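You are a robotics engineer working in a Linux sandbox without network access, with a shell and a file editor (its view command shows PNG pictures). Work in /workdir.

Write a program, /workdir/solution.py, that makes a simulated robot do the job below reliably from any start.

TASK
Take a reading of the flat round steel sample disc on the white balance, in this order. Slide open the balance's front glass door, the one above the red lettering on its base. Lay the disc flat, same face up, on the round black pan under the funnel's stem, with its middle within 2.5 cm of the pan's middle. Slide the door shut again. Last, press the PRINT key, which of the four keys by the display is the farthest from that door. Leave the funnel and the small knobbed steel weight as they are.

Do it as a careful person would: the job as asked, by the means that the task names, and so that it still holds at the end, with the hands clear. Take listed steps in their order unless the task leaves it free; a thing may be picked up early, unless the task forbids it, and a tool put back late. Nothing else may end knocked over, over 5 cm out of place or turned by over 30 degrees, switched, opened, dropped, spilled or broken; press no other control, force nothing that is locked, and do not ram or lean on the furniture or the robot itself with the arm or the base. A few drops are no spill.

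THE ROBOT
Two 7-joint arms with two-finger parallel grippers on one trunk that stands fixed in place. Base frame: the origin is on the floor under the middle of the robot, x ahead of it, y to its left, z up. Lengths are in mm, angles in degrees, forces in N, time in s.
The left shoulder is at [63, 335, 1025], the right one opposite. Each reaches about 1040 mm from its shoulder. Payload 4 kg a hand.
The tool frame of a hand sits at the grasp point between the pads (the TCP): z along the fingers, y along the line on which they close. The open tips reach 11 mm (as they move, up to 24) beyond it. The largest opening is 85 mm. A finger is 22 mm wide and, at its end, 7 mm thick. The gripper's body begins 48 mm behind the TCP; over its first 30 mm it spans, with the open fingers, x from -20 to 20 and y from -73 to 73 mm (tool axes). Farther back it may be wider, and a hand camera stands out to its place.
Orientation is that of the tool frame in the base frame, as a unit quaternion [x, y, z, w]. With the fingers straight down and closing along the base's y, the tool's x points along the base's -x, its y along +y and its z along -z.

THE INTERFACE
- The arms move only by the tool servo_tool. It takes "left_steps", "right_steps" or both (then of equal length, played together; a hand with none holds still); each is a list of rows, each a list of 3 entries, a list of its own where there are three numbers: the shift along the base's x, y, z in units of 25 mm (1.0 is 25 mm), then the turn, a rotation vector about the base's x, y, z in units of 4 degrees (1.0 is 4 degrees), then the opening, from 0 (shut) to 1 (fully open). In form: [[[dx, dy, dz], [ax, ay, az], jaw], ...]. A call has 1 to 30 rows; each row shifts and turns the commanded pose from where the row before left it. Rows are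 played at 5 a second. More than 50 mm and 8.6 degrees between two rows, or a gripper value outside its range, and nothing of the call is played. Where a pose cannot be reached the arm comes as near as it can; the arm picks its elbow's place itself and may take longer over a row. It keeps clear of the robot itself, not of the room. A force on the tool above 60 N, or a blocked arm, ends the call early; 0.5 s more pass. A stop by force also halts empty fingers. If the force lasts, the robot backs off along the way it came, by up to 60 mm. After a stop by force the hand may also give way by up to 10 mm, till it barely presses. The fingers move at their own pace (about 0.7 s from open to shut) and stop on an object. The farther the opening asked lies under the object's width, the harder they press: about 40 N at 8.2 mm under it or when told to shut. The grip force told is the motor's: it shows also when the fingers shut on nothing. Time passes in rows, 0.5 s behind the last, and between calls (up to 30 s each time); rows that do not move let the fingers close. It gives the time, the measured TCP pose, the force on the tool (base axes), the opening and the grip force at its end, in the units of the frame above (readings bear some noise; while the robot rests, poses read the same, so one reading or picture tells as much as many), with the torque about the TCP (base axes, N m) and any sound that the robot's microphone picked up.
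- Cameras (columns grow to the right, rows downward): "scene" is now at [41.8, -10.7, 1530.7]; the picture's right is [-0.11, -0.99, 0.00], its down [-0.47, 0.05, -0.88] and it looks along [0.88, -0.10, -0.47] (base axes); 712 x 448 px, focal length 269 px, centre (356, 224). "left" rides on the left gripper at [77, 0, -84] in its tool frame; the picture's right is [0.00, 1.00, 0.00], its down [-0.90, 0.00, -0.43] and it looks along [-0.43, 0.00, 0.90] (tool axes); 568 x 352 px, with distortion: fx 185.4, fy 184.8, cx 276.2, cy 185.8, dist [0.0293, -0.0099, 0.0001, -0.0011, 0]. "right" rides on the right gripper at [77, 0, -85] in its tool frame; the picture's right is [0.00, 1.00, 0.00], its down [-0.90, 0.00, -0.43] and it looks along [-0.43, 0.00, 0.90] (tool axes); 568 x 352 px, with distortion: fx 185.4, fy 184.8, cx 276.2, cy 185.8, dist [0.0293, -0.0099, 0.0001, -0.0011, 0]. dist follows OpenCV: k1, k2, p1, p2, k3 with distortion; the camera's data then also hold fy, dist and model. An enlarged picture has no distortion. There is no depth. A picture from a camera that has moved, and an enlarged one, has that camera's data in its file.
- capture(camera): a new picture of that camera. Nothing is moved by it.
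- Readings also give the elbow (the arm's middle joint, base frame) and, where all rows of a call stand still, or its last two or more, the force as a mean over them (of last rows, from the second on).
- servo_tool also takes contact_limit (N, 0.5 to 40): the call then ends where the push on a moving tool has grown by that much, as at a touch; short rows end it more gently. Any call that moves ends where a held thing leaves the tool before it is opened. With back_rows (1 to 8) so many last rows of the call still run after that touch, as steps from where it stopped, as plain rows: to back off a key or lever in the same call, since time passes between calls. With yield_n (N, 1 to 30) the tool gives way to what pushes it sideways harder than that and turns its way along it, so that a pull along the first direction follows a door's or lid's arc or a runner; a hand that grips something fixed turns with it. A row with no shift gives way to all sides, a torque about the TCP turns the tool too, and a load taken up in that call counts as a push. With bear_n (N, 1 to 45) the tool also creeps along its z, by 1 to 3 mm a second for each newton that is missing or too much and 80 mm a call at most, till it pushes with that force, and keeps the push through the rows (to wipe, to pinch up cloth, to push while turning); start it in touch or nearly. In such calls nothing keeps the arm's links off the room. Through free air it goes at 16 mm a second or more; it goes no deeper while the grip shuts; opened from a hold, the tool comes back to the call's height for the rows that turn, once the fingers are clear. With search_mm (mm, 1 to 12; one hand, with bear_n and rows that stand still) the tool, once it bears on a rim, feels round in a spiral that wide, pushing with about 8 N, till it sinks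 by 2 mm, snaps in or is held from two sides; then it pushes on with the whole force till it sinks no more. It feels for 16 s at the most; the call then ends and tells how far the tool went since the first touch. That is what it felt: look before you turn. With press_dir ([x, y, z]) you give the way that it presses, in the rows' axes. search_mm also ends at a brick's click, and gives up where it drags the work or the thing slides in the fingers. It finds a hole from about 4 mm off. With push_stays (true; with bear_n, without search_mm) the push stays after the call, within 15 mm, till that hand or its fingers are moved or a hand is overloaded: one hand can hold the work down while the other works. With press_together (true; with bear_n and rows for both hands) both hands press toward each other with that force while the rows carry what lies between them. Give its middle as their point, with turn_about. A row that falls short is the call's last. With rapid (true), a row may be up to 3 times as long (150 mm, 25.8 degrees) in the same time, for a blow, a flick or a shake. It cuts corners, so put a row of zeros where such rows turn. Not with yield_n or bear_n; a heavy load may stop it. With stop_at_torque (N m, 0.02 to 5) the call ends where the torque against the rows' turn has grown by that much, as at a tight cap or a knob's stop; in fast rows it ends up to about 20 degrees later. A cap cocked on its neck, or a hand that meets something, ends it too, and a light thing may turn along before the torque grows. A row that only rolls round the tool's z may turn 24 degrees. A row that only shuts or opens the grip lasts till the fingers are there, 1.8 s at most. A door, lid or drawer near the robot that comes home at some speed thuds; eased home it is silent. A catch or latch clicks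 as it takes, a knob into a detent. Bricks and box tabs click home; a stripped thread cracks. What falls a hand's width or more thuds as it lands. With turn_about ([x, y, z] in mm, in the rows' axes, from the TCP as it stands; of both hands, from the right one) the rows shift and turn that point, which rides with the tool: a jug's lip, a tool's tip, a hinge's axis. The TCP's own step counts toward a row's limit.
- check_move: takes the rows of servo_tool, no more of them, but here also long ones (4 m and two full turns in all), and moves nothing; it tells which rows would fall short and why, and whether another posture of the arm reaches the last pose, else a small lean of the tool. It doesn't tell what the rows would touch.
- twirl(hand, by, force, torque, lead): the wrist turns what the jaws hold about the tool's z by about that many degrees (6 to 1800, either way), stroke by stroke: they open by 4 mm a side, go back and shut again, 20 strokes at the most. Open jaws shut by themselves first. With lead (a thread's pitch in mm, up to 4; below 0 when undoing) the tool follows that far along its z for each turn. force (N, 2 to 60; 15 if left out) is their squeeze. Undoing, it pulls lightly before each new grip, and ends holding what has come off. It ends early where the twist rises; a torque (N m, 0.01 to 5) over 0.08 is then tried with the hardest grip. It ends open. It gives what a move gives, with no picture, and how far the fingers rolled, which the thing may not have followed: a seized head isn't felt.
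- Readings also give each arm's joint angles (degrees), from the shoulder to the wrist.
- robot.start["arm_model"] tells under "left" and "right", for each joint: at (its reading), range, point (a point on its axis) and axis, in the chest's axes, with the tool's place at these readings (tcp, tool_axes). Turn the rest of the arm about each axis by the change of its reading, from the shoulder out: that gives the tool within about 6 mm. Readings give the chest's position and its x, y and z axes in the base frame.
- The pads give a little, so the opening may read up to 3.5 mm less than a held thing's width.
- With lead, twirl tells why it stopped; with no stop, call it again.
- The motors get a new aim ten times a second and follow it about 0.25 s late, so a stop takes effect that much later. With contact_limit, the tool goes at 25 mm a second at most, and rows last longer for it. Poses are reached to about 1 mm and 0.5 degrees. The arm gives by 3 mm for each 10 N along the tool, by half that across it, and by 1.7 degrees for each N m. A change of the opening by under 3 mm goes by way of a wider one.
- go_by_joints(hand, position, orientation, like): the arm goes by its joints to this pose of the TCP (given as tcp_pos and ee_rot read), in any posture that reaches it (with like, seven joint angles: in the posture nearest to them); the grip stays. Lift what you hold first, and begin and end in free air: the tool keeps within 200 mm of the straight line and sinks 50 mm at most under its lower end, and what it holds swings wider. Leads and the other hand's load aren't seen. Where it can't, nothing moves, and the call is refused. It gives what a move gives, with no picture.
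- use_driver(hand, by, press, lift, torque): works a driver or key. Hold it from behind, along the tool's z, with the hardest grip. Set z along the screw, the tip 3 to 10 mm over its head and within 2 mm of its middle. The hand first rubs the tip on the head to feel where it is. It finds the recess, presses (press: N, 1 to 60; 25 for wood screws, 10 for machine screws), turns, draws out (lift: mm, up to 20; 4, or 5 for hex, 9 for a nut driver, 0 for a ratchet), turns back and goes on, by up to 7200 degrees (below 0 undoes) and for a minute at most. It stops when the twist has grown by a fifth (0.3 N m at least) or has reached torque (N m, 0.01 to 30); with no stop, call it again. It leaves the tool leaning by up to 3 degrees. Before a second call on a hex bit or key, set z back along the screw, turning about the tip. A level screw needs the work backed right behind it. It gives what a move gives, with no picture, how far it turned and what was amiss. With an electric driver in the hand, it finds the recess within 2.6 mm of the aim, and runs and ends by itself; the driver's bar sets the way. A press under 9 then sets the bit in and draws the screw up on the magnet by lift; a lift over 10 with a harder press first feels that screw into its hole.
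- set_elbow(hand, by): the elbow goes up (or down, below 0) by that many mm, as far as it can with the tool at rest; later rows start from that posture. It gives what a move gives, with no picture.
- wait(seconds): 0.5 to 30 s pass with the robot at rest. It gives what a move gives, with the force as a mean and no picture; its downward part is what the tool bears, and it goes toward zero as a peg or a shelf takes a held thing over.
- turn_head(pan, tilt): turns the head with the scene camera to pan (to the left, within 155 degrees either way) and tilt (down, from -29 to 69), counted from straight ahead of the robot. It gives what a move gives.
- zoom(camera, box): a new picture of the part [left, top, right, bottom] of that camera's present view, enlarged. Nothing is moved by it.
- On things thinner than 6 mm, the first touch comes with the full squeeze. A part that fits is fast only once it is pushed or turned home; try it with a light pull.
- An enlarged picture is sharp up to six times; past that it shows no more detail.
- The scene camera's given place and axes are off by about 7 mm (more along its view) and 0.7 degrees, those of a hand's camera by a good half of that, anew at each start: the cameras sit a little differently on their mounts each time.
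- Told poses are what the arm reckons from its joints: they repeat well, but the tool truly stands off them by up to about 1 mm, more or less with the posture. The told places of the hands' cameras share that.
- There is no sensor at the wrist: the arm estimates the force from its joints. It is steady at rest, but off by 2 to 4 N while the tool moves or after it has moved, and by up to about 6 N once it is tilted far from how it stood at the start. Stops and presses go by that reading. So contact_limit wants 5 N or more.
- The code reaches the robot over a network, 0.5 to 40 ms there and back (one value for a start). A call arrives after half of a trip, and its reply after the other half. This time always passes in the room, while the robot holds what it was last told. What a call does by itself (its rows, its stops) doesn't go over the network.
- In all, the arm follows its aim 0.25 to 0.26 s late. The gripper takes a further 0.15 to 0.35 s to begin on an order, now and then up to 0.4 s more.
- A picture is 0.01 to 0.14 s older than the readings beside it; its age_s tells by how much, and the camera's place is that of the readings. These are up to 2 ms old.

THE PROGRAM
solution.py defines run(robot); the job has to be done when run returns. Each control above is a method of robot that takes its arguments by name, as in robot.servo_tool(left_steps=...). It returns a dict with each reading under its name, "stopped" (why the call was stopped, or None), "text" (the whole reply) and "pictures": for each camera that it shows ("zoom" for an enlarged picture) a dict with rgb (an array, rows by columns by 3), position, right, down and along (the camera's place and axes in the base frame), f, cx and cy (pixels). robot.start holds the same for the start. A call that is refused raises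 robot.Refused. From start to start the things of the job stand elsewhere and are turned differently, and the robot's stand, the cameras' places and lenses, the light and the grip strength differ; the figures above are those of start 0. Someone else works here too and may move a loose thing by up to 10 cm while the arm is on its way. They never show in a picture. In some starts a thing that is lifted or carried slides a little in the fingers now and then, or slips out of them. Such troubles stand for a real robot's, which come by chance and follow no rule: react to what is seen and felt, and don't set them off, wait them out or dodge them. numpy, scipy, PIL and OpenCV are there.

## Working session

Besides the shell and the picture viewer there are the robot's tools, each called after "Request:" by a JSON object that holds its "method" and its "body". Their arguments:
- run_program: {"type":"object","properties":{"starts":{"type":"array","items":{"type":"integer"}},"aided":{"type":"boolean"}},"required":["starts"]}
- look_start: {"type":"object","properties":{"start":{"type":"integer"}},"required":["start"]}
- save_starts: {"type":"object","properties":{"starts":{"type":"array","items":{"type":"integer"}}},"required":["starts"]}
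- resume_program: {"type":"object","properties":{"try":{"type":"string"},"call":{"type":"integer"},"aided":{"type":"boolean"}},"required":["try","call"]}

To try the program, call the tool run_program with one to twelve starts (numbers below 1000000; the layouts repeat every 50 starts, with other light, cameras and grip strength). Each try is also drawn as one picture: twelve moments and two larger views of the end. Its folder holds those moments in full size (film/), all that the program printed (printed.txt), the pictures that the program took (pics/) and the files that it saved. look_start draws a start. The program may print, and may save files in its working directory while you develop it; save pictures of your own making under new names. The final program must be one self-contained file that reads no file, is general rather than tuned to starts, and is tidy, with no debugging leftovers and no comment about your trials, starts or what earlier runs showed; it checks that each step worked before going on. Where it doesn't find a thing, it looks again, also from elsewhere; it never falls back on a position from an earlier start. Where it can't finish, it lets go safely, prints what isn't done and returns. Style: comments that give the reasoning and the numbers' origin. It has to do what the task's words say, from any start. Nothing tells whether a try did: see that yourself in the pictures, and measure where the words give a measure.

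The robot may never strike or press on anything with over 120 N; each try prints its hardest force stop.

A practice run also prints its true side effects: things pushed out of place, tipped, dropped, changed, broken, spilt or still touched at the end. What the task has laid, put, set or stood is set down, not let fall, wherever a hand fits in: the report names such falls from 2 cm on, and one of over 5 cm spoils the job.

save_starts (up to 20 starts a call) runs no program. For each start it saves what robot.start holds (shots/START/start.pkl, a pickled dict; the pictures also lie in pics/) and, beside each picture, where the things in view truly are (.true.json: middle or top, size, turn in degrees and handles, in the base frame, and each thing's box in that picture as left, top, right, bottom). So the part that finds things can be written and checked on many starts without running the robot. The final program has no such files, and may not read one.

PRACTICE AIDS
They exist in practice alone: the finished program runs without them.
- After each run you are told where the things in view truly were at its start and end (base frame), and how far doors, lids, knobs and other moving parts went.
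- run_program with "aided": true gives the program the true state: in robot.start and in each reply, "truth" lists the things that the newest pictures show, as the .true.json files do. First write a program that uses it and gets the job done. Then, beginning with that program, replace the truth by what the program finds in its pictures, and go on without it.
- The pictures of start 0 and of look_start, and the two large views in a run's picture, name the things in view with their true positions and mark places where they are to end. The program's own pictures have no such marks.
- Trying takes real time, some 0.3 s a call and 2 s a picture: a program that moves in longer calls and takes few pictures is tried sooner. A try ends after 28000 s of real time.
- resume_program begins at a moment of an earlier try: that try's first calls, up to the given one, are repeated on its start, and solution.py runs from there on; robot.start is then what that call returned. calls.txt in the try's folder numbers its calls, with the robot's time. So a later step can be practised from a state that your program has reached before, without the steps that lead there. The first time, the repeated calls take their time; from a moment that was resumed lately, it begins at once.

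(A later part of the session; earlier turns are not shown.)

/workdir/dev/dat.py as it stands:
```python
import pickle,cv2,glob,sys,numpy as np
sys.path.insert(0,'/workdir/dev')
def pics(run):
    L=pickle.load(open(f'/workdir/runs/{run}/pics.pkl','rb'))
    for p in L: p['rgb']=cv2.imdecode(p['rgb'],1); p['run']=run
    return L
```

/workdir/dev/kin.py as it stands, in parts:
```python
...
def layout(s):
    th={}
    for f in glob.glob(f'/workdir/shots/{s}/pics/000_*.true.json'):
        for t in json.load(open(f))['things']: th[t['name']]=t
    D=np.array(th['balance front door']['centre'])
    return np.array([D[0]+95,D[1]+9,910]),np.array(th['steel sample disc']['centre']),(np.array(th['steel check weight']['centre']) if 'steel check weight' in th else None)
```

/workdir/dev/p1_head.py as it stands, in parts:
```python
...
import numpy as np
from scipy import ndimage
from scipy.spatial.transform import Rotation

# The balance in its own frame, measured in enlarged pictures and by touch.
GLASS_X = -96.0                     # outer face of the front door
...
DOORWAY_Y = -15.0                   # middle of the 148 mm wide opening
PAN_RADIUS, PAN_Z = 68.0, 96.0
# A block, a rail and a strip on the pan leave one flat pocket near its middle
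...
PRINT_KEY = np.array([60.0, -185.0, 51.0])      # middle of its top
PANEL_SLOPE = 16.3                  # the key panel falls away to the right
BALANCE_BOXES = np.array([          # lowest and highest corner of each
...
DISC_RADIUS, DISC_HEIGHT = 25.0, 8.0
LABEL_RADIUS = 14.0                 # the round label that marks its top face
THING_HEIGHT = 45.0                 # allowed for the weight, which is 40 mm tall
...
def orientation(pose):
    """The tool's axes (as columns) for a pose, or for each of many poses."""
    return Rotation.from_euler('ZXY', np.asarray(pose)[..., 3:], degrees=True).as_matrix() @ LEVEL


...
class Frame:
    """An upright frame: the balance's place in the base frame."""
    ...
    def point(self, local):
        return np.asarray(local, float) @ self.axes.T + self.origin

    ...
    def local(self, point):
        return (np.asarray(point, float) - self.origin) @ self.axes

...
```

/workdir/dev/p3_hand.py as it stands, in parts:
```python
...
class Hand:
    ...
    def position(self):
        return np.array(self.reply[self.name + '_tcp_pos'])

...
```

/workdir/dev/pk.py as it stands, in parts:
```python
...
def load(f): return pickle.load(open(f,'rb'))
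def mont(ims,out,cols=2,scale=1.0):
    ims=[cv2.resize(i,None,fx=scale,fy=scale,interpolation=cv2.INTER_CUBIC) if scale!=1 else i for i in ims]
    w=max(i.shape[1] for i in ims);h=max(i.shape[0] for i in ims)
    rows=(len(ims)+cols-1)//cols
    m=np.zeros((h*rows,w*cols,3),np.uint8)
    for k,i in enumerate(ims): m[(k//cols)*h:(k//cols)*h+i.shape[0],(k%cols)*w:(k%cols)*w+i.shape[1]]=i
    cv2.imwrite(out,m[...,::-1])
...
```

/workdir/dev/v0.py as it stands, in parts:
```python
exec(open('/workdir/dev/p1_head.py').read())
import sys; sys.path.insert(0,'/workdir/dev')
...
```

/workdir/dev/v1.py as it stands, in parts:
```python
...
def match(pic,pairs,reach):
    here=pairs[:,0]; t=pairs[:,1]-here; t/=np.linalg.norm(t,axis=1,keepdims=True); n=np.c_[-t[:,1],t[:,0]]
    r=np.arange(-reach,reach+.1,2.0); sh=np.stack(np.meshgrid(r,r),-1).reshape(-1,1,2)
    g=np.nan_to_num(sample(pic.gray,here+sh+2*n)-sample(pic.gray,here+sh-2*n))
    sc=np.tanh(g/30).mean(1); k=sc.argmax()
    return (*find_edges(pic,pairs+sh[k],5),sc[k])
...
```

View /workdir/pics/v.png

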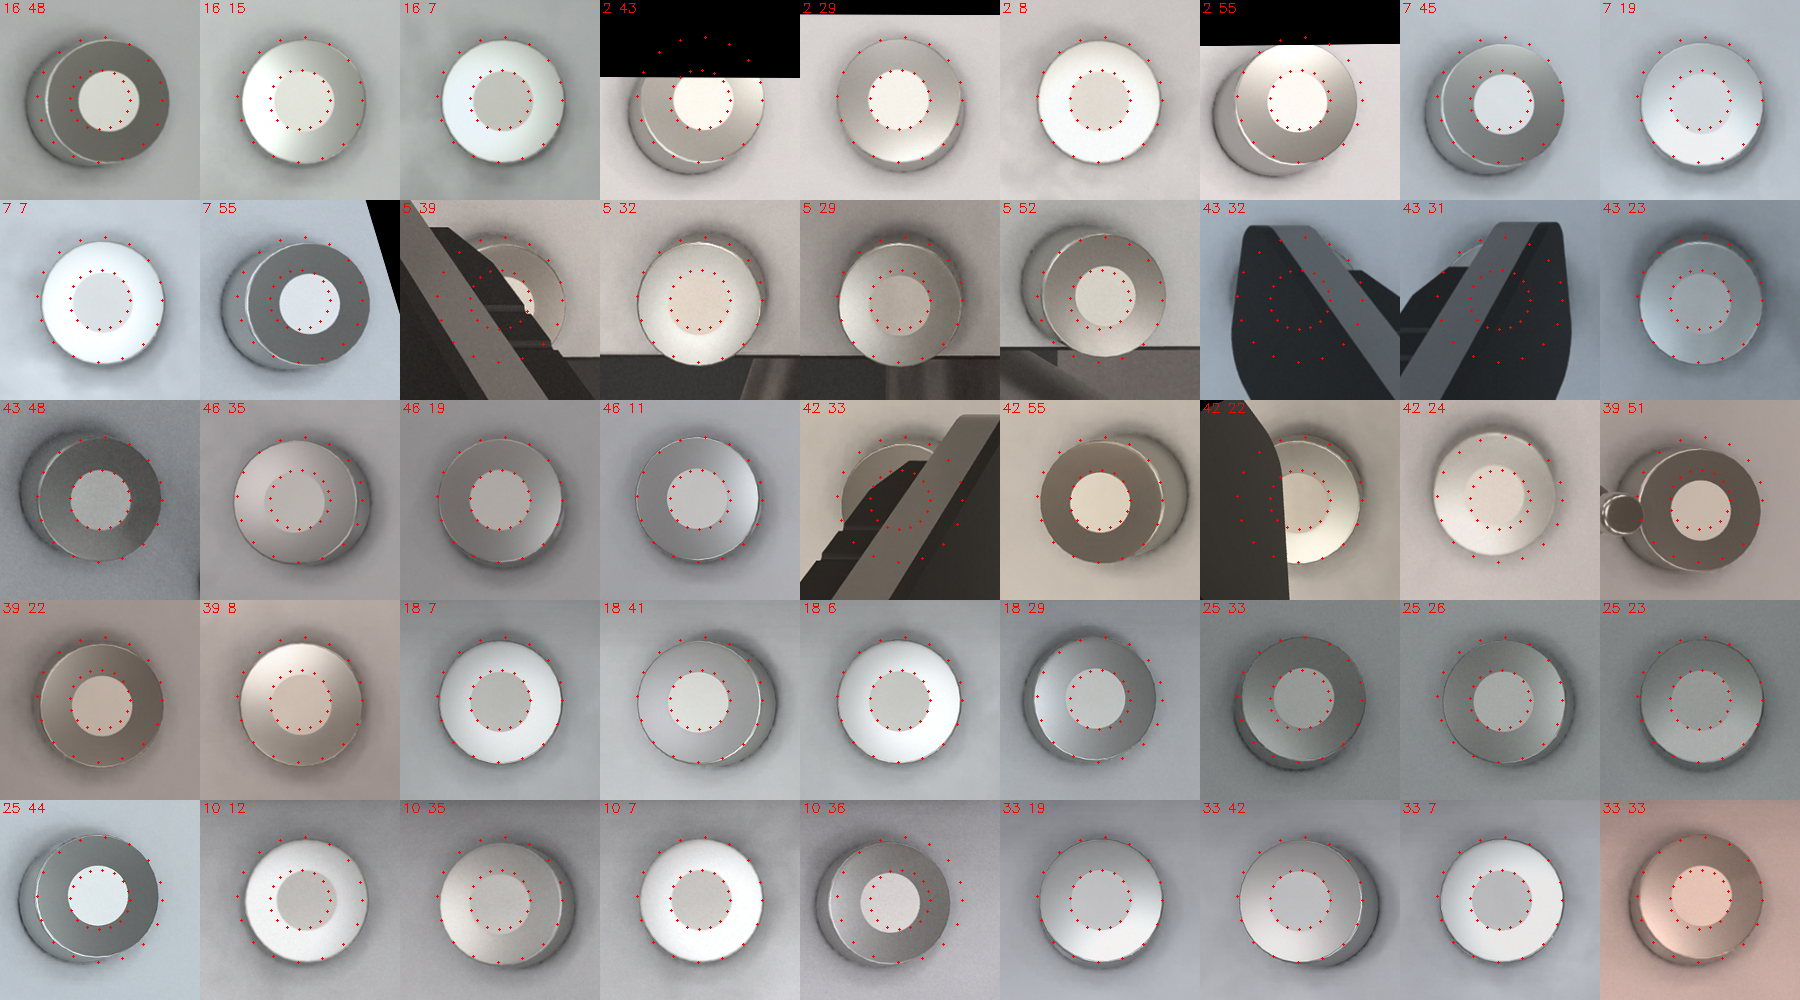

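```bash
cd /workdir; cat > dev/p2_vision.py <<'E'


# ---------------------------------------------------------------- pictures

class Picture:
    """A hand camera's picture and the way from the base frame into it.

    `mount` is how far the camera truly sits from its told place: a shift and a
    turn in its own axes.
    """

    def __init__(self, data, mount):
        self.data, self.mount = data, mount
        self.position = np.array(data['position'])
        self.axes = np.array([data['right'], data['down'], data['along']])
        self.gray = cv2.GaussianBlur(data['rgb'].astype(np.float32).mean(axis=2), (0, 0), 0.8)

    def pixels(self, points, mount=None):
        mount = self.mount if mount is None else mount
        turn = Rotation.from_rotvec(mount[3:], degrees=True).as_matrix()
        seen = ((points - self.position) @ self.axes.T - mount[:3]) @ turn
        flat = seen[..., :2] / np.maximum(seen[..., 2:], 1)
        k1, k2 = self.data.get('dist', (0, 0))[:2]      # the other terms are under a pixel
        square = np.minimum((flat ** 2).sum(axis=-1, keepdims=True), 4)
        return (flat * (1 + k1 * square + k2 * square ** 2) * self.data['f']
                + [self.data['cx'], self.data['cy']])

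    def on_level(self, pixel, z):
        """Roughly the point at height `z` that is seen at a pixel."""
        ray = np.r_[pixel - [self.data['cx'], self.data['cy']], self.data['f']] @ self.axes
        return self.position + ray * (z - self.position[2]) / min(ray[2], -1)

    def at(self, pixels):
        """The brightness at these pixels; NaN outside the picture."""
        return ndimage.map_coordinates(self.gray, [pixels[..., 1], pixels[..., 0]], order=1, cval=np.nan)


def peaks(score, apart, least):
    """Indices of the local maxima over `least`, the highest first."""
    found = np.argwhere((score == ndimage.maximum_filter(score, apart)) & (score > least))
    return [tuple(index) for index in found[np.argsort(-score[tuple(found.T)])]]


# An edge is a list of short strokes (pairs of points), drawn with the darker
# side on their left as the camera sees them.

def strokes(start, end, count):
    along = np.linspace(0, 1, count)[:, None] + [0, 0.01]
    return start + np.subtract(end, start) * along[..., None]


def finger_edge(side):
    """Outline of an open finger's pad against the table: top, end and underside."""
    y = side * 42.9
    return np.vstack([strokes([9.4, y + 5 * side, 8.9], [9.4, y + 2 * side, 8.9], 8),
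                      strokes([5, y, 10], [-5, y, 10], 8),
                      strokes([-11, y, 4], [-11, y, -21], 16)])[:, ::side]


def pan_edge():
    """The far half of the pan's rim, which stands out against the case's floor."""
    angles = np.radians(np.linspace(-95, 95, 40)[:, None] + [0, 0.1])
    return np.stack([PAN_RADIUS * np.cos(angles), PAN_RADIUS * np.sin(angles), PAN_Z + 0 * angles], -1)


def display_edge():
    """Outer and inner outline of the display's red frame, 124.7 by 37.9 mm and 3.4 mm wide."""
    slope = np.radians(PANEL_SLOPE)
    panel = np.array([[1, 0, 0], [0, np.cos(slope), np.sin(slope)]])
    parts = []
    for inset, way in ((0, 1), (3.4, -1)):
        corners = np.array([[-1, -1], [1, -1], [1, 1], [-1, 1], [-1, -1]]) * ([62.35, 18.95] - np.r_[inset])
        for a, b, count in zip(corners, corners[1:], (12, 6, 12, 6)):
            margin = 5 * np.sign(b - a)
            parts.append(strokes(a + margin, b - margin, count)[:, ::way])
    return np.vstack(parts) @ panel + DISPLAY


def match_edge(picture, pixels, reach):
    """Finds an edge within `reach` pixels of where it is expected.

    The edge is first shifted as a whole, then each stroke goes to the nearest
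    step in brightness. Returns those places, their normals (zero where there is
    no step) and the share of the edge that shows.
    """
    along = pixels[:, 1] - pixels[:, 0]
    along /= np.linalg.norm(along, axis=1, keepdims=True)
    normals = along[:, ::-1] * [-1, 1]

    def rise(places, width):
        return np.nan_to_num(picture.at(places + width * normals) - picture.at(places - width * normals))

    span = np.arange(-reach, reach + 1, 2.0)
    shifts = np.stack(np.meshgrid(span, span), -1).reshape(-1, 1, 2)
    shares = np.tanh(rise(pixels[:, 0] + shifts, 2) / 20).mean(axis=1)
    places = pixels[:, 0] + shifts[shares.argmax()]
    offsets = np.arange(-4, 4.1, 0.25)
    rises = sum(rise(places + offsets[:, None, None] * normals + k * along, 1) for k in (-2, 0, 2)) / 3
    places += offsets[rises.argmax(axis=0), None] * normals
    return places, normals * (rises.max(axis=0) > 4)[:, None], shares.max()


def fit_views(views, mount, place, spread):
    """Adjusts a camera's mount and the balance's place till the edges match.

    Each view is (picture, edge, whether the edge is in the balance's frame).
    `spread` is how uncertain the six and the four numbers are beforehand.
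    Returns the new mount and place, and the share that shows of the faintest edge.
    """
    prior = np.r_[mount, place]

    def project(numbers):
        return [picture.pixels(Frame(numbers[6:]).point(edge) if on_balance else edge, numbers[:6])
                for picture, edge, on_balance in views]

    def misses(numbers):
        seen = np.vstack(project(numbers))[:, 0]
        apart = ((seen - np.vstack(places)) * np.vstack(normals)).sum(axis=1)
        # Far misses count for little. Neighbours share their errors, hence the third.
        return np.r_[np.arcsinh(apart) / 3, (numbers - prior) / spread]

    numbers = prior
    for reach in (60, 10, 2):
        places, normals, shares = zip(*[match_edge(view[0], pixels, reach)
                                        for view, pixels in zip(views, project(numbers))])
        numbers = least_squares(misses, numbers, x_scale=spread).x
    return numbers[:6], numbers[6:], min(shares)


def display_guesses(picture):
    """Pixels where pale green lies next to red, as in the display; the likeliest first."""
    rgb = picture.data['rgb'].astype(np.float32) + 10
    rgb /= np.median(rgb[picture.gray > np.median(picture.gray)], axis=0)   # the table is white
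    red, green, blue = np.moveaxis(cv2.GaussianBlur(rgb, (0, 0), 0.8), -1, 0)
    greenness = np.maximum(cv2.GaussianBlur(green - (red + blue) / 2, (0, 0), 6), 0)
    redness = cv2.GaussianBlur(np.maximum(red - green - 0.02, 0), (0, 0), 9)
    return [np.array(index[::-1]) for index in peaks(greenness * np.sqrt(redness), 41, 0)]


class Plan:
    """A picture redrawn as seen from straight above, true to scale at one height."""

    def __init__(self, picture, middle, reach, cell):
        span = np.arange(-reach, reach + cell / 2, cell)
        self.points = middle + np.stack(np.meshgrid(span, span, [0], indexing='ij'), -1)[:, :, 0]
        self.gray, self.cell = picture.at(picture.pixels(self.points)), cell
        # The change of log brightness does not depend on the exposure. It is kept
        # with its angle doubled, as shiny steel may be lighter or darker than the table.
        slope_x, slope_y = np.gradient(np.log(self.gray + 20))
        self.edges = np.nan_to_num(slope_x + 1j * slope_y) ** 2

    def roundness(self, radius):
        """For each cell, the share of a circle round it that is lined by an edge."""
        edges = ndimage.gaussian_filter(self.edges, 1)
        edges /= ndimage.gaussian_filter(np.abs(self.edges), 1) + 0.012 ** 2    # grain is fainter
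        cells = int(radius / self.cell) + 3
        x, y = np.mgrid[-cells:cells + 1, -cells:cells + 1]
        ring = np.exp(-((np.hypot(x, y) - radius / self.cell) / 0.8) ** 2)
        return fftconvolve(edges, ring / ring.sum() * np.exp(-2j * np.arctan2(y, x)), 'same').real

    def spottiness(self):
        """High where edges of all directions lie within about 20 mm, as on the weight."""
        blur = 7 / self.cell
        return np.sqrt(np.maximum(ndimage.gaussian_filter(np.abs(self.edges), blur)
                                  - np.abs(ndimage.gaussian_filter(self.edges, blur)), 0))
E
python - <<'E'
import re
s=open('/workdir/dev/p1_head.py').read()
s=s.replace("from scipy import ndimage\n","from scipy import ndimage\nfrom scipy.optimize import least_squares\nfrom scipy.signal import fftconvolve\n")
s=s.replace("PAN_RADIUS, PAN_Z = 68.0, 96.0","PAN_RADIUS, PAN_Z = 69.8, 96.0")
s=s.replace("PANEL_SLOPE = 16.3 ","DISPLAY = np.array([0.1, -145.4, 61.1])         # middle of its face\nPANEL_SLOPE = 16.3 ")
s=s.replace("LABEL_RADIUS = 14.0 ","LABEL_RADIUS = 12.0 ")
open('/workdir/dev/p1_head.py','w').write(s)
E
cat > dev/t0.py <<'E'
exec(open('/workdir/dev/p1_head.py').read()); exec(open('/workdir/dev/p2_vision.py').read())
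import sys,pickle,time; sys.path.insert(0,'/workdir/dev')
from dat import pics
from pk import mont
np.set_printoptions(precision=2,suppress=True,linewidth=160)
STARTS=(16,2,7,5,43,46,42,39,18,25,10,33)
def Bof(L):
    D=L[0]['all']['balance front door']['centre']; return Frame([D[0]+95,D[1]+9,910,0])
MS=np.array([3,3,6,.35,.35,.35])
E
cat > dev/t1.py <<'E'
exec(open('/workdir/dev/t0.py').read())
out={}
for s in STARTS:
    t0=time.time()
    L=pics(f'010_start{s}'); B=Bof(L); T=np.r_[B.origin,0]
    get=lambda t,c='right':[p for p in L if p['tag']==t and p['cam']==c][0]
    z=np.zeros(6); P=Picture(get('lookout'),z)
    g=P.on_level(display_guesses(P)[0],900+DISPLAY[2]); e0=g-DISPLAY-B.origin
    Z=Picture(get('bal0'),z)
    yaw=max(range(-18,19,6),key=lambda a:match_edge(Z,Z.pixels(Frame([*g,a]).point(display_edge()-DISPLAY)),60)[2])
    pl=np.r_[g-Frame([0,0,0,yaw]).point(DISPLAY),yaw]
    _,pl,sh=fit_views([(Z,display_edge(),True)],z,pl,np.r_[MS/100,50,50,30,10]); e1=pl-T
    def fv(c):
        p=get('fingers',c); F=Picture(p,z); return [(F,finger_edge(k)@orientation(p['pose']).T+p['pose'][:3],False) for k in(-1,1)]+[(Picture(get('bal1',c),z),pan_edge(),True)]
    m,pl,sh2=fit_views(fv('right')+[(Picture(get('bal2'),z),display_edge(),True)],z,pl,np.r_[MS,15,15,15,3])
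    ml,_,sh3=fit_views(fv('left'),z,pl,np.r_[MS,.5,.5,.5,.1])
    print(s,e0,yaw,e1,round(sh,2),'fine',pl-T,round(sh2,2),round(sh3,2),round(time.time()-t0,1)); out[s]=dict(right=m,left=ml,place=pl)
pickle.dump(out,open('/workdir/dev/cal.pkl','wb'))
E
python dev/t1.py
```

```text
16 [-26.01   5.13 -10.  ] 0 [ 0.28  1.41 -4.57 -0.13] 0.99 fine [0.56 0.27 0.59 0.08] 0.9 0.89 0.8
2 [-14.87  -1.56 -10.  ] 0 [ 3.19  0.23  4.81 -0.07] 0.99 fine [ 1.06 -0.7   0.31 -0.03] 0.91 0.95 0.8
7 [ 38.27  20.27 -10.  ] 0 [1.63 2.29 7.21 0.33] 0.95 fine [ 1.01 -0.94  2.48 -0.17] 0.91 0.88 0.9
5 [-33.17   0.12 -10.  ] 0 [-7.21 -2.46 -0.02  0.14] 1.0 fine [-0.6  -0.18  0.18  0.02] 0.83 0.86 1.4
43 [-26.08   1.43 -10.  ] 0 [ 5.7  -4.4  -5.57  0.06] 0.99 fine [-0.04 -0.24 -0.75 -0.01] 0.87 0.86 0.9
46 [ -5.19   8.24 -10.  ] 0 [2.67 2.75 2.23 0.08] 0.99 fine [ 0.08 -0.78  0.19 -0.11] 0.86 0.87 0.9
42 [-18.2   0.2 -10. ] 0 [ 6.49 -6.93  1.72  0.2 ] 0.99 fine [0.07 0.12 0.86 0.31] 0.89 0.9 0.8
39 [-27.85   8.66 -10.  ] 0 [-4.8  -0.91  4.24  0.4 ] 0.99 fine [ 0.16 -0.26 -0.02 -0.04] 0.88 0.87 1.1
18 [-21.82   0.07 -10.  ] 0 [ 4.9  -6.58 -1.11 -0.21] 0.99 fine [-0.15 -1.72 -0.7  -0.15] 0.91 0.91 1.0
25 [  6.07   7.82 -10.  ] 0 [ 5.36  2.46 -5.83  0.16] 0.98 fine [-0.8   0.17 -1.51 -0.04] 0.86 0.92 1.4
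10 [-27.24   6.22 -10.  ] 0 [ 1.53  2.06 -2.48 -0.28] 0.99 fine [ 1.44  0.29 -1.89  0.14] 0.89 0.85 1.1
33 [ -6.76   8.58 -10.  ] 0 [0.22 1.69 4.43 0.28] 1.0 fine [ 0.42 -0.57  0.35 -0.09] 0.9 0.9 1.0
```

```bash
cd /workdir; cat > dev/t2.py <<'E'
exec(open('/workdir/dev/t0.py').read())
cal=pickle.load(open('/workdir/dev/cal.pkl','rb'))
ims=[]
for s in STARTS:
    L=pics(f'010_start{s}'); B=Frame(cal[s]['place']); A=L[0]['all']; D=np.array(A['steel sample disc']['centre']); W=np.array(A['steel check weight']['centre'])
    line=f'{s}:'; line2='   zoom'
    for p in L:
        P=Picture(p,cal[s][p['cam']])
        if p['tag'] in('over','overdisc','lookout'):
            pl=Plan(P,B.point([-200,-200,8]),500,2.0); R=pl.roundness(24.5); 
            loc=B.local(pl.points); R[(loc[...,0]>100)|(loc[...,0]<-450)]=0
            pk=peaks(R,21,0)[:6]; d=[np.linalg.norm((pl.points[i]-D)[:2]) for i in pk]
            good=[R[i] for i,e in zip(pk,d) if e<12]; bad=[R[i] for i,e in zip(pk,d) if e>=12]
            line+=f' | {good[0] if good else 0:.2f}/{bad[0]:.2f}'
        if p['tag']=='disc':
            pl=Plan(P,np.r_[D[:2]+[7,-5],B.origin[2]+8],60,0.5); R=pl.roundness(24.6); Lb=pl.roundness(12)
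            i=np.unravel_index((R+Lb/2).argmax(),R.shape)
            line2+=f' | {R[i]:.2f} {Lb[i]:.2f} {(pl.points[i]-D)[:2].round(1)}'
    print(line); print(line2)
E
python dev/t2.py
```

```text
16: | 0.86/0.62 | 0.89/0.49 | 0.76/0.49 | 0.92/0.54 | 0.00/0.40
   zoom | 0.96 0.99 [-1. -1.] | 0.92 0.80 [ 0. -1.] | 0.97 0.94 [ 0.5 -0.5]
2: | 0.72/0.49 | 0.50/0.41 | 0.76/0.41 | 0.77/0.64 | 0.58/0.40
   zoom | 0.57 0.71 [ 2.5 -2.5] | 0.88 0.96 [1.5 0. ] | 0.97 0.87 [ 0.5 -0.5] | 0.82 0.88 [ 0.5 -1. ]
7: | 0.53/0.50 | 0.76/0.44 | 0.68/0.50 | 0.80/0.51 | 0.90/0.39
   zoom | 0.91 0.98 [ 0.5 -3. ] | 0.94 0.67 [ 0.  -1.5] | 0.97 0.88 [ 1. -2.] | 0.97 0.99 [ 1. -6.]
5: | 0.00/0.61 | 0.00/0.51 | 0.82/0.55 | 0.74/0.54 | 0.82/0.40
   zoom | 0.36 0.16 [-2. -2.] | 0.94 0.42 [-1.5  0. ] | 0.91 0.79 [-1.5 -0.5] | 0.91 0.93 [ 2. -3.]
43: | 0.00/0.64 | 0.00/0.49 | 0.00/0.55 | 0.72/0.54 | 0.77/0.42
   zoom | 0.33 0.13 [5.  8.5] | 0.16 0.22 [  7.5 -13. ] | 0.96 0.70 [-2.5  0.5] | 0.89 0.98 [-1. -2.]
46: | 0.79/0.66 | 0.73/0.44 | 0.00/0.47 | 0.74/0.52 | 0.69/0.49
   zoom | 0.93 0.75 [-0.5  1. ] | 0.90 0.97 [ 0.5 -0.5] | 0.89 0.92 [1. 1.]
42: | 0.00/0.64 | 0.00/0.53 | 0.88/0.56 | 0.54/0.54 | 0.61/0.41
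   zoom | 0.31 0.05 [ 0. -1.] | 0.94 0.98 [ 0.5 -2.5] | 0.52 0.49 [0.5 0.5] | 0.91 0.68 [3.5 2. ]
39: | 0.00/0.65 | 0.83/0.47 | 0.84/0.56 | 0.71/0.43 | 0.00/0.40
   zoom | 0.93 0.98 [-1. -5.] | 0.92 0.97 [-0.5 -2. ] | 0.92 0.80 [-1.  -1.5]
18: | 0.52/0.62 | 0.94/0.48 | 0.00/0.64 | 0.94/0.50 | 0.81/0.45
   zoom | 0.96 0.94 [-1. -2.] | 0.91 0.92 [-2.  -3.5] | 0.96 0.93 [-1.  -1.5] | 0.90 0.93 [ 0.5 -0.5]
25: | 0.58/0.48 | 0.87/0.41 | 0.77/0.48 | 0.80/0.49 | 0.92/0.38
   zoom | 0.89 0.96 [ 0.  -1.5] | 0.86 0.95 [-1.5 -0.5] | 0.90 0.77 [-1.  -0.5] | 0.90 0.97 [0.5 0. ]
10: | 0.77/0.62 | 0.94/0.52 | 0.83/0.57 | 0.95/0.51 | 0.83/0.40
   zoom | 0.97 0.93 [-1. -2.] | 0.96 0.76 [0.5 2.5] | 0.98 0.95 [-0.5  0. ] | 0.88 0.97 [-1.   2.5]
33: | 0.84/0.50 | 0.75/0.44 | 0.67/0.47 | 0.92/0.49 | 0.76/0.44
   zoom | 0.92 0.79 [ 0.5 -1. ] | 0.91 0.76 [-0.5 -2. ] | 0.96 0.94 [ 0.5 -1.5] | 0.90 0.94 [ 2.5 -1. ]
```

```bash
cd /workdir; cat > dev/t3.py <<'E'
exec(open('/workdir/dev/t0.py').read())
cal=pickle.load(open('/workdir/dev/cal.pkl','rb'))
ims=[]
def things(P,B):
    pl=Plan(P,B.point([-200,-200,20]),500,2.0); S=pl.spottiness(); loc=B.local(pl.points)
    g=np.nan_to_num(pl.gray); table=np.percentile(g[g>0],70)
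    dark=ndimage.binary_dilation(ndimage.binary_opening(g<0.6*table,np.ones((11,11))),iterations=8)
    S2=S*~dark*(loc[...,0]>-445)*((loc[...,0]<-125)|((loc[...,1]<-250)&(loc[...,0]<20)))*(loc[...,1]<230)*(loc[...,1]>-680)
    return pl,S2,dark
for s in STARTS:
    L=pics(f'010_start{s}'); B=Frame(cal[s]['place']); A=L[0]['all']; D=np.array(A['steel sample disc']['centre']); W=np.array(A['steel check weight']['centre'])
    line=f'{s}:'
    for p in L:
        P=Picture(p,cal[s][p['cam']])
        if p['tag'] in('over','overdisc','lookout'):
            pl,S,dark=things(P,B)
            pk=[i for i in peaks(S,21,0)[:12] if np.linalg.norm((pl.points[i]-D)[:2])>35]; d=[np.linalg.norm((pl.points[i]-W)[:2]) for i in pk]
            good=[(S[i]*1000,e) for i,e in zip(pk,d) if e<25]; bad=[(S[i]*1000,B.local(pl.points[i])[:2]) for i,e in zip(pk,d) if e>=25]
            line+=f' | '+(f'{good[0][0]:.0f}({good[0][1]:.0f}mm)' if good else '-')+f'/{bad[0][0]:.0f}@{bad[0][1].astype(int)}'
            if p['tag']=='overdisc':
                im=np.dstack([np.nan_to_num(pl.gray)]*3); im[...,0]=np.clip(im[...,0]+S*5000,0,255); im[dark,2]=120; ims.append(im[380:110:-1,::-1].astype(np.uint8))
    print(line)
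mont(ims,'pics/v.png',3,1)
E
python dev/t3.py
```

```text
16: | 98(4mm)/105@[-202 -403] | 102(6mm)/92@[-173  229] | 62(4mm)/67@[-388 -285] | 72(2mm)/57@[ -12 -636] | -/92@[-417  -91]
2: | -/102@[-249 -520] | -/117@[-255 -524] | 62(5mm)/51@[-415 -536] | -/72@[-415 -532] | -/38@[-172  216]
7: | 42(17mm)/88@[-189  228] | 79(11mm)/116@[-409 -220] | 56(17mm)/123@[-370 -540] | 87(9mm)/86@[-404 -542] | -/103@[-159 -359]
5: | 114(1mm)/116@[-182 -400] | 123(14mm)/103@[-171  229] | 100(12mm)/62@[-348 -555] | 104(1mm)/68@[   1 -630] | -/148@[-258 -307]
43: | -/110@[-315 -506] | -/76@[-174  228] | 95(5mm)/50@[ -15 -629] | 81(2mm)/97@[-172  228] | 90(10mm)/55@[-408  -16]
46: | 68(6mm)/96@[-311 -446] | 100(1mm)/88@[-174  228] | 84(14mm)/57@[-409 -294] | 102(20mm)/60@[-352  -10] | 122(13mm)/43@[-176  228]
42: | 91(3mm)/108@[-131 -182] | 96(12mm)/109@[-173  229] | 89(11mm)/65@[-322 -295] | -/118@[-199 -104] | 98(18mm)/63@[-359  -79]
39: | -/97@[-174 -133] | 103(9mm)/108@[-174  228] | 76(3mm)/90@[-341 -280] | 95(1mm)/58@[  -7 -647] | -/68@[-352  -86]
18: | -/120@[-329 -456] | 112(7mm)/98@[-173  228] | 102(16mm)/65@[-421 -560] | 119(5mm)/103@[-175  228] | 117(18mm)/61@[-334  -30]
25: | 77(17mm)/110@[-188  228] | -/139@[-247 -476] | 93(3mm)/61@[-417 -530] | 125(15mm)/95@[-180  228] | -/48@[-174  218]
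10: | 105(1mm)/106@[-292 -411] | 70(10mm)/99@[-172  229] | 79(14mm)/56@[-334 -283] | 74(3mm)/87@[-170  229] | 139(16mm)/95@[-361  -83]
33: | 104(4mm)/103@[-316  -84] | 121(19mm)/104@[-176  228] | 98(1mm)/64@[-409 -296] | 121(16mm)/101@[-174  228] | -/130@[-297 -356]
```

View /workdir/pics/v.png

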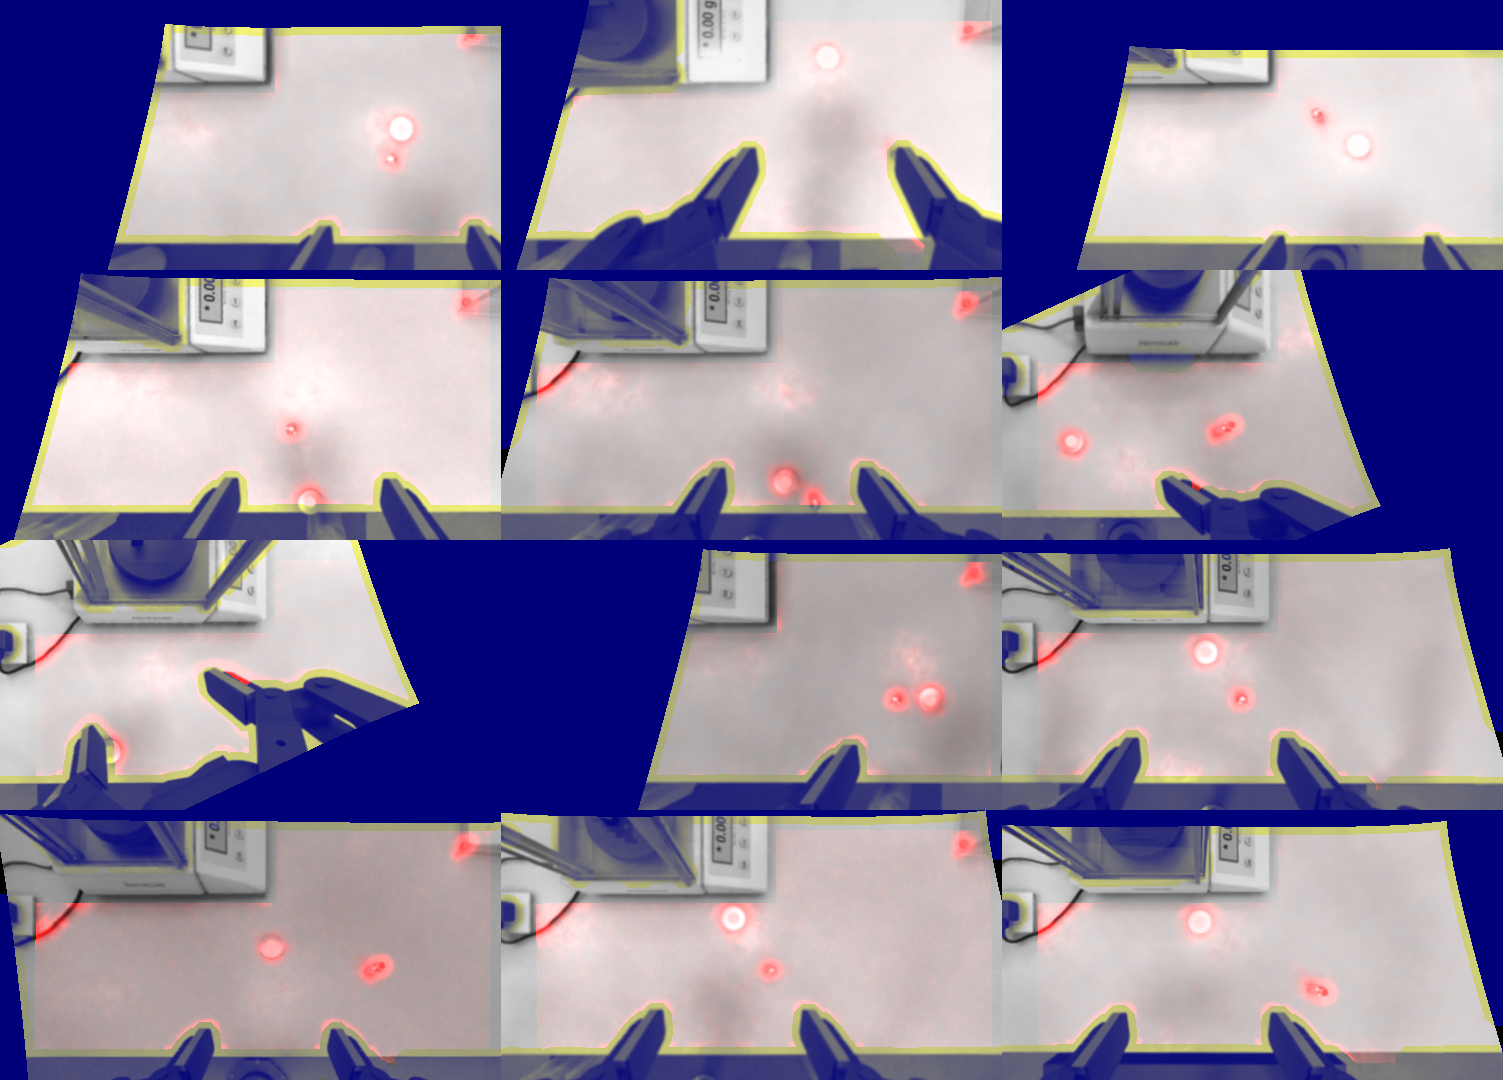

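```bash
cd /workdir; python - <<'E'
import json,glob,sys; sys.path.insert(0,'dev')
from kin import layout
import numpy as np
seen={}
for s in range(50):
    B=layout(s)[0]
    for f in glob.glob(f'shots/{s}/pics/000_*.true.json'):
        for t in json.load(open(f))['things']:
            if 'centre' in t: seen.setdefault(t['name'],[]).append((np.array(t['centre'])-B,t.get('size'),t.get('yaw')))
for k,v in seen.items():
    c=np.array([a for a,_,_ in v]); print(k,len(v),c.mean(0).round(),'sd',c.std(0).round().max(),v[0][1],v[0][2])
E
grep -h "pick/touch\|lay_down/creep\|slide_door/touch" runs/009_start{7,5,6,2,43}/log.txt | cut -c1-110 | head -40
```

```text
balance front door 150 [-95.  -9. 189.] sd 0.0 None None
steel sample disc 150 [-280. -178.    4.] sd 152.0 [50.0, 50.0, 8.0] 7.0
steel check weight 141 [-269. -325.   20.] sd 112.0 [22.0, 22.0, 40.0] -90.0
balance print key 114 [  60. -184.   49.] sd 0.0 None None
balance power key 117 [ -60. -184.   49.] sd 0.0 None None
balance tare key 102 [ -20. -184.   49.] sd 0.0 None None
weighing pan 87 [ 0.  0. 88.] sd 0.0 None None
analytical balance cord 117 [-159.  223.    9.] sd 0.0 None None
analytical balance 87 [  0. -37. 162.] sd 0.0 [388.0, 210.0, 324.0] -90.0
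balance data plug 90 [-45. 145.  31.] sd 0.0 [20.0, 20.0, 22.0] -90.0
balance calibrate key 90 [  20. -184.   49.] sd 0.0 None None
analytical balance plug 108 [-142.  291.   12.] sd 0.0 [36.0, 40.0, 43.0] -90.0
red stop button 105 [-200.  426.  207.] sd 0.0 None None
balance far door 60 [ 97. -12. 179.] sd 0.0 None None
grey data lead 63 [-41. 277.  10.] sd 0.0 None None
sample number dial 18 [-242.  518.  140.] sd 0.0 None None
control pendant cord 21 [-340.  453.    9.] sd 0.0 None None
control pendant plug 18 [-362.  471.   12.] sd 0.0 [36.0, 40.0, 43.0] -90.0
control pendant 15 [-102.  533.  110.] sd 0.0 [282.0, 326.0, 221.0] -74.0
pendant data plug 15 [-63. 409.  25.] sd 0.0 [20.0, 20.0, 22.0] -74.0
21 31.7 slide_door/touch l 18 [814.5, 88.5, 1070.9] F [-0.6, 0.0, -0.3] w 24.5 J [-132, -43, -137, 80, -5, 2, 
25 42.5 slide_door/touch l 15 [811.5, 256.5, 1071.1] F [-2.8, -2.9, -0.1] w 24.7 J [-162, -32, -162, 93, 13, -
38 55.8 load_disc/pick/touch l 12 [698.5, -226.0, 926.6] F [-1.0, 0.8, 1.2] w 68.4 J [-120, -57, -150, 77, -1,
53 68.3 load_disc/pick/touch l 12 [699.8, -226.8, 926.7] F [0.1, -0.6, 1.8] w 67.9 J [-120, -57, -150, 77, 0, 
63 87.4 put_on_pan/lay_down/creep l 7 [892.4, 165.1, 1025.4] F [0.6, 0.1, 1.8] w 49.2 J [-152, -48, -153, 73, 
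83 110.3 slide_door/touch l 18 [814.5, 248.2, 1070.8] F [-1.4, 0.2, -0.5] w 23.5 J [-158, -33, -157, 92, 18, -
87 121.3 slide_door/touch l 15 [811.6, 79.5, 1070.2] F [0.1, 3.2, 0.3] w 24.0 J [-130, -44, -135, 80, 3, 3, -3
17 22.4 slide_door/touch r 18 [464.6, -61.5, 1070.4] F [-1.3, 2.3, -2.8] w 24.0 J [54, 12, -12, 126, 90, 58, -
21 33.2 slide_door/touch r 15 [461.4, 106.8, 1070.4] F [-1.2, -2.2, -1.0] w 24.9 J [64, 30, -14, 97, 81, 70, -
34 46.1 load_disc/pick/touch r 12 [173.0, -280.2, 926.4] F [1.0, -1.8, -0.6] w 68.4 J [100, 38, 23, 130, 15, 7
51 60.7 load_disc/pick/touch r 12 [187.7, -264.6, 927.1] F [2.2, 0.6, 1.3] w 68.7 J [106, 36, 19, 133, 21, 70,
61 79.4 put_on_pan/lay_down/creep r 7 [540.8, 14.2, 1025.6] F [0.7, 1.2, -0.4] w 49.2 J [80, 29, 29, 112, 90, 
79 101.0 slide_door/touch r 18 [464.6, 98.3, 1069.5] F [-0.7, 1.2, -4.3] w 24.0 J [90, 29, 23, 100, 70, 52, -1
83 111.6 slide_door/touch r 15 [461.4, -70.3, 1069.6] F [1.0, 5.0, -1.7] w 24.3 J [87, 11, 26, 128, 90, 49, -1
18 24.4 slide_door/touch r 18 [464.9, 37.8, 1070.1] F [-0.8, 2.8, 1.8] w 24.4 J [62, 22, -12, 110, 85, 64, -12
22 35.3 slide_door/touch r 15 [462.2, 206.4, 1069.9] F [0.4, -3.1, 0.2] w 24.8 J [70, 41, -12, 76, 78, 74, -11
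35 47.6 load_disc/pick/touch r 13 [180.2, 69.1, 927.1] F [-0.9, 0.2, 3.1] w 68.8 J [47, 26, -35, 102, 17, 56, 
42 57.8 load_disc/lay_down/creep r 11 [371.7, 114.4, 933.2] F [-0.9, -0.2, 3.3] w 49.2 J [45, 37, -16, 75, 11,
56 71.2 load_disc/pick/touch r 12 [361.8, 116.9, 927.4] F [-1.0, 0.5, 1.8] w 68.5 J [84, 49, -2, 90, 66, 79, -
66 86.2 put_on_pan/lay_down/creep r 7 [541.9, 114.0, 1026.3] F [1.3, -1.0, 1.7] w 49.2 J [66, 36, 1, 94, 84, 5
84 108.0 slide_door/touch r 18 [465.1, 197.8, 1070.4] F [-1.8, -1.0, 0.9] w 23.7 J [75, 39, -2, 79, 74, 68, -1
88 118.7 slide_door/touch r 15 [461.9, 29.6, 1069.6] F [-0.4, 3.2, 1.4] w 24.1 J [70, 21, 0, 112, 83, 59, -127
17 24.0 slide_door/touch r 18 [564.9, -161.9, 1070.1] F [-2.7, 0.9, 0.5] w 24.1 J [71, 11, 41, 130, 122, 29, -
21 34.7 slide_door/touch r 15 [561.4, 6.3, 1069.7] F [0.4, -3.5, -1.0] w 24.4 J [82, 26, 36, 109, 83, 34, -123
36 51.7 load_disc/pick/touch r 13 [633.0, -421.1, 929.5] F [-0.7, -0.5, 2.6] w 68.4 J [27, 36, 43, 93, -14, 38
44 67.5 load_disc/lay_down/creep r 11 [494.7, -36.1, 934.0] F [-1.1, -0.2, 0.8] w 48.8 J [70, 27, 37, 104, -1,
57 82.5 load_disc/pick/touch r 12 [488.5, -36.2, 926.8] F [0.9, -0.6, 3.1] w 68.4 J [33, 46, -42, 127, 111, 86
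67 97.3 put_on_pan/lay_down/creep r 7 [641.2, -85.8, 1026.1] F [1.8, 0.3, 1.8] w 49.1 J [9, 33, -41, 113, 116,
87 121.3 slide_door/touch r 18 [564.5, -1.6, 1069.9] F [-2.2, -0.4, 0.5] w 23.7 J [24, 30, -44, 107, 100, 69, 
91 132.0 slide_door/touch r 15 [561.4, -170.2, 1069.9] F [1.4, 3.6, -0.7] w 24.1 J [-1, 13, -42, 128, 115, 45,
17 23.6 slide_door/touch r 18 [464.4, 88.4, 1069.9] F [-0.2, -0.9, -3.4] w 24.4 J [63, 28, -13, 101, 83, 68, -
21 34.2 slide_door/touch r 15 [461.4, 256.6, 1069.9] F [1.7, -3.3, -2.1] w 24.4 J [72, 48, -13, 63, 78, 77, -1
34 46.2 load_disc/pick/touch r 12 [218.1, -79.9, 927.2] F [1.1, -1.5, -1.1] w 67.6 J [90, 50, 15, 90, 17, 99, 
44 64.3 put_on_pan/lay_down/creep r 7 [542.6, 164.4, 1026.3] F [2.3, -1.8, 1.3] w 49.1 J [76, 41, 15, 84, 71, 
63 86.4 slide_door/touch r 18 [464.9, 249.2, 1070.3] F [-0.3, -1.3, -3.6] w 23.9 J [83, 45, 11, 66, 62, 65, -1
67 97.1 slide_door/touch r 15 [462.0, 79.8, 1070.6] F [3.3, 2.3, -3.2] w 23.9 J [84, 26, 15, 104, 75, 55, -122
```

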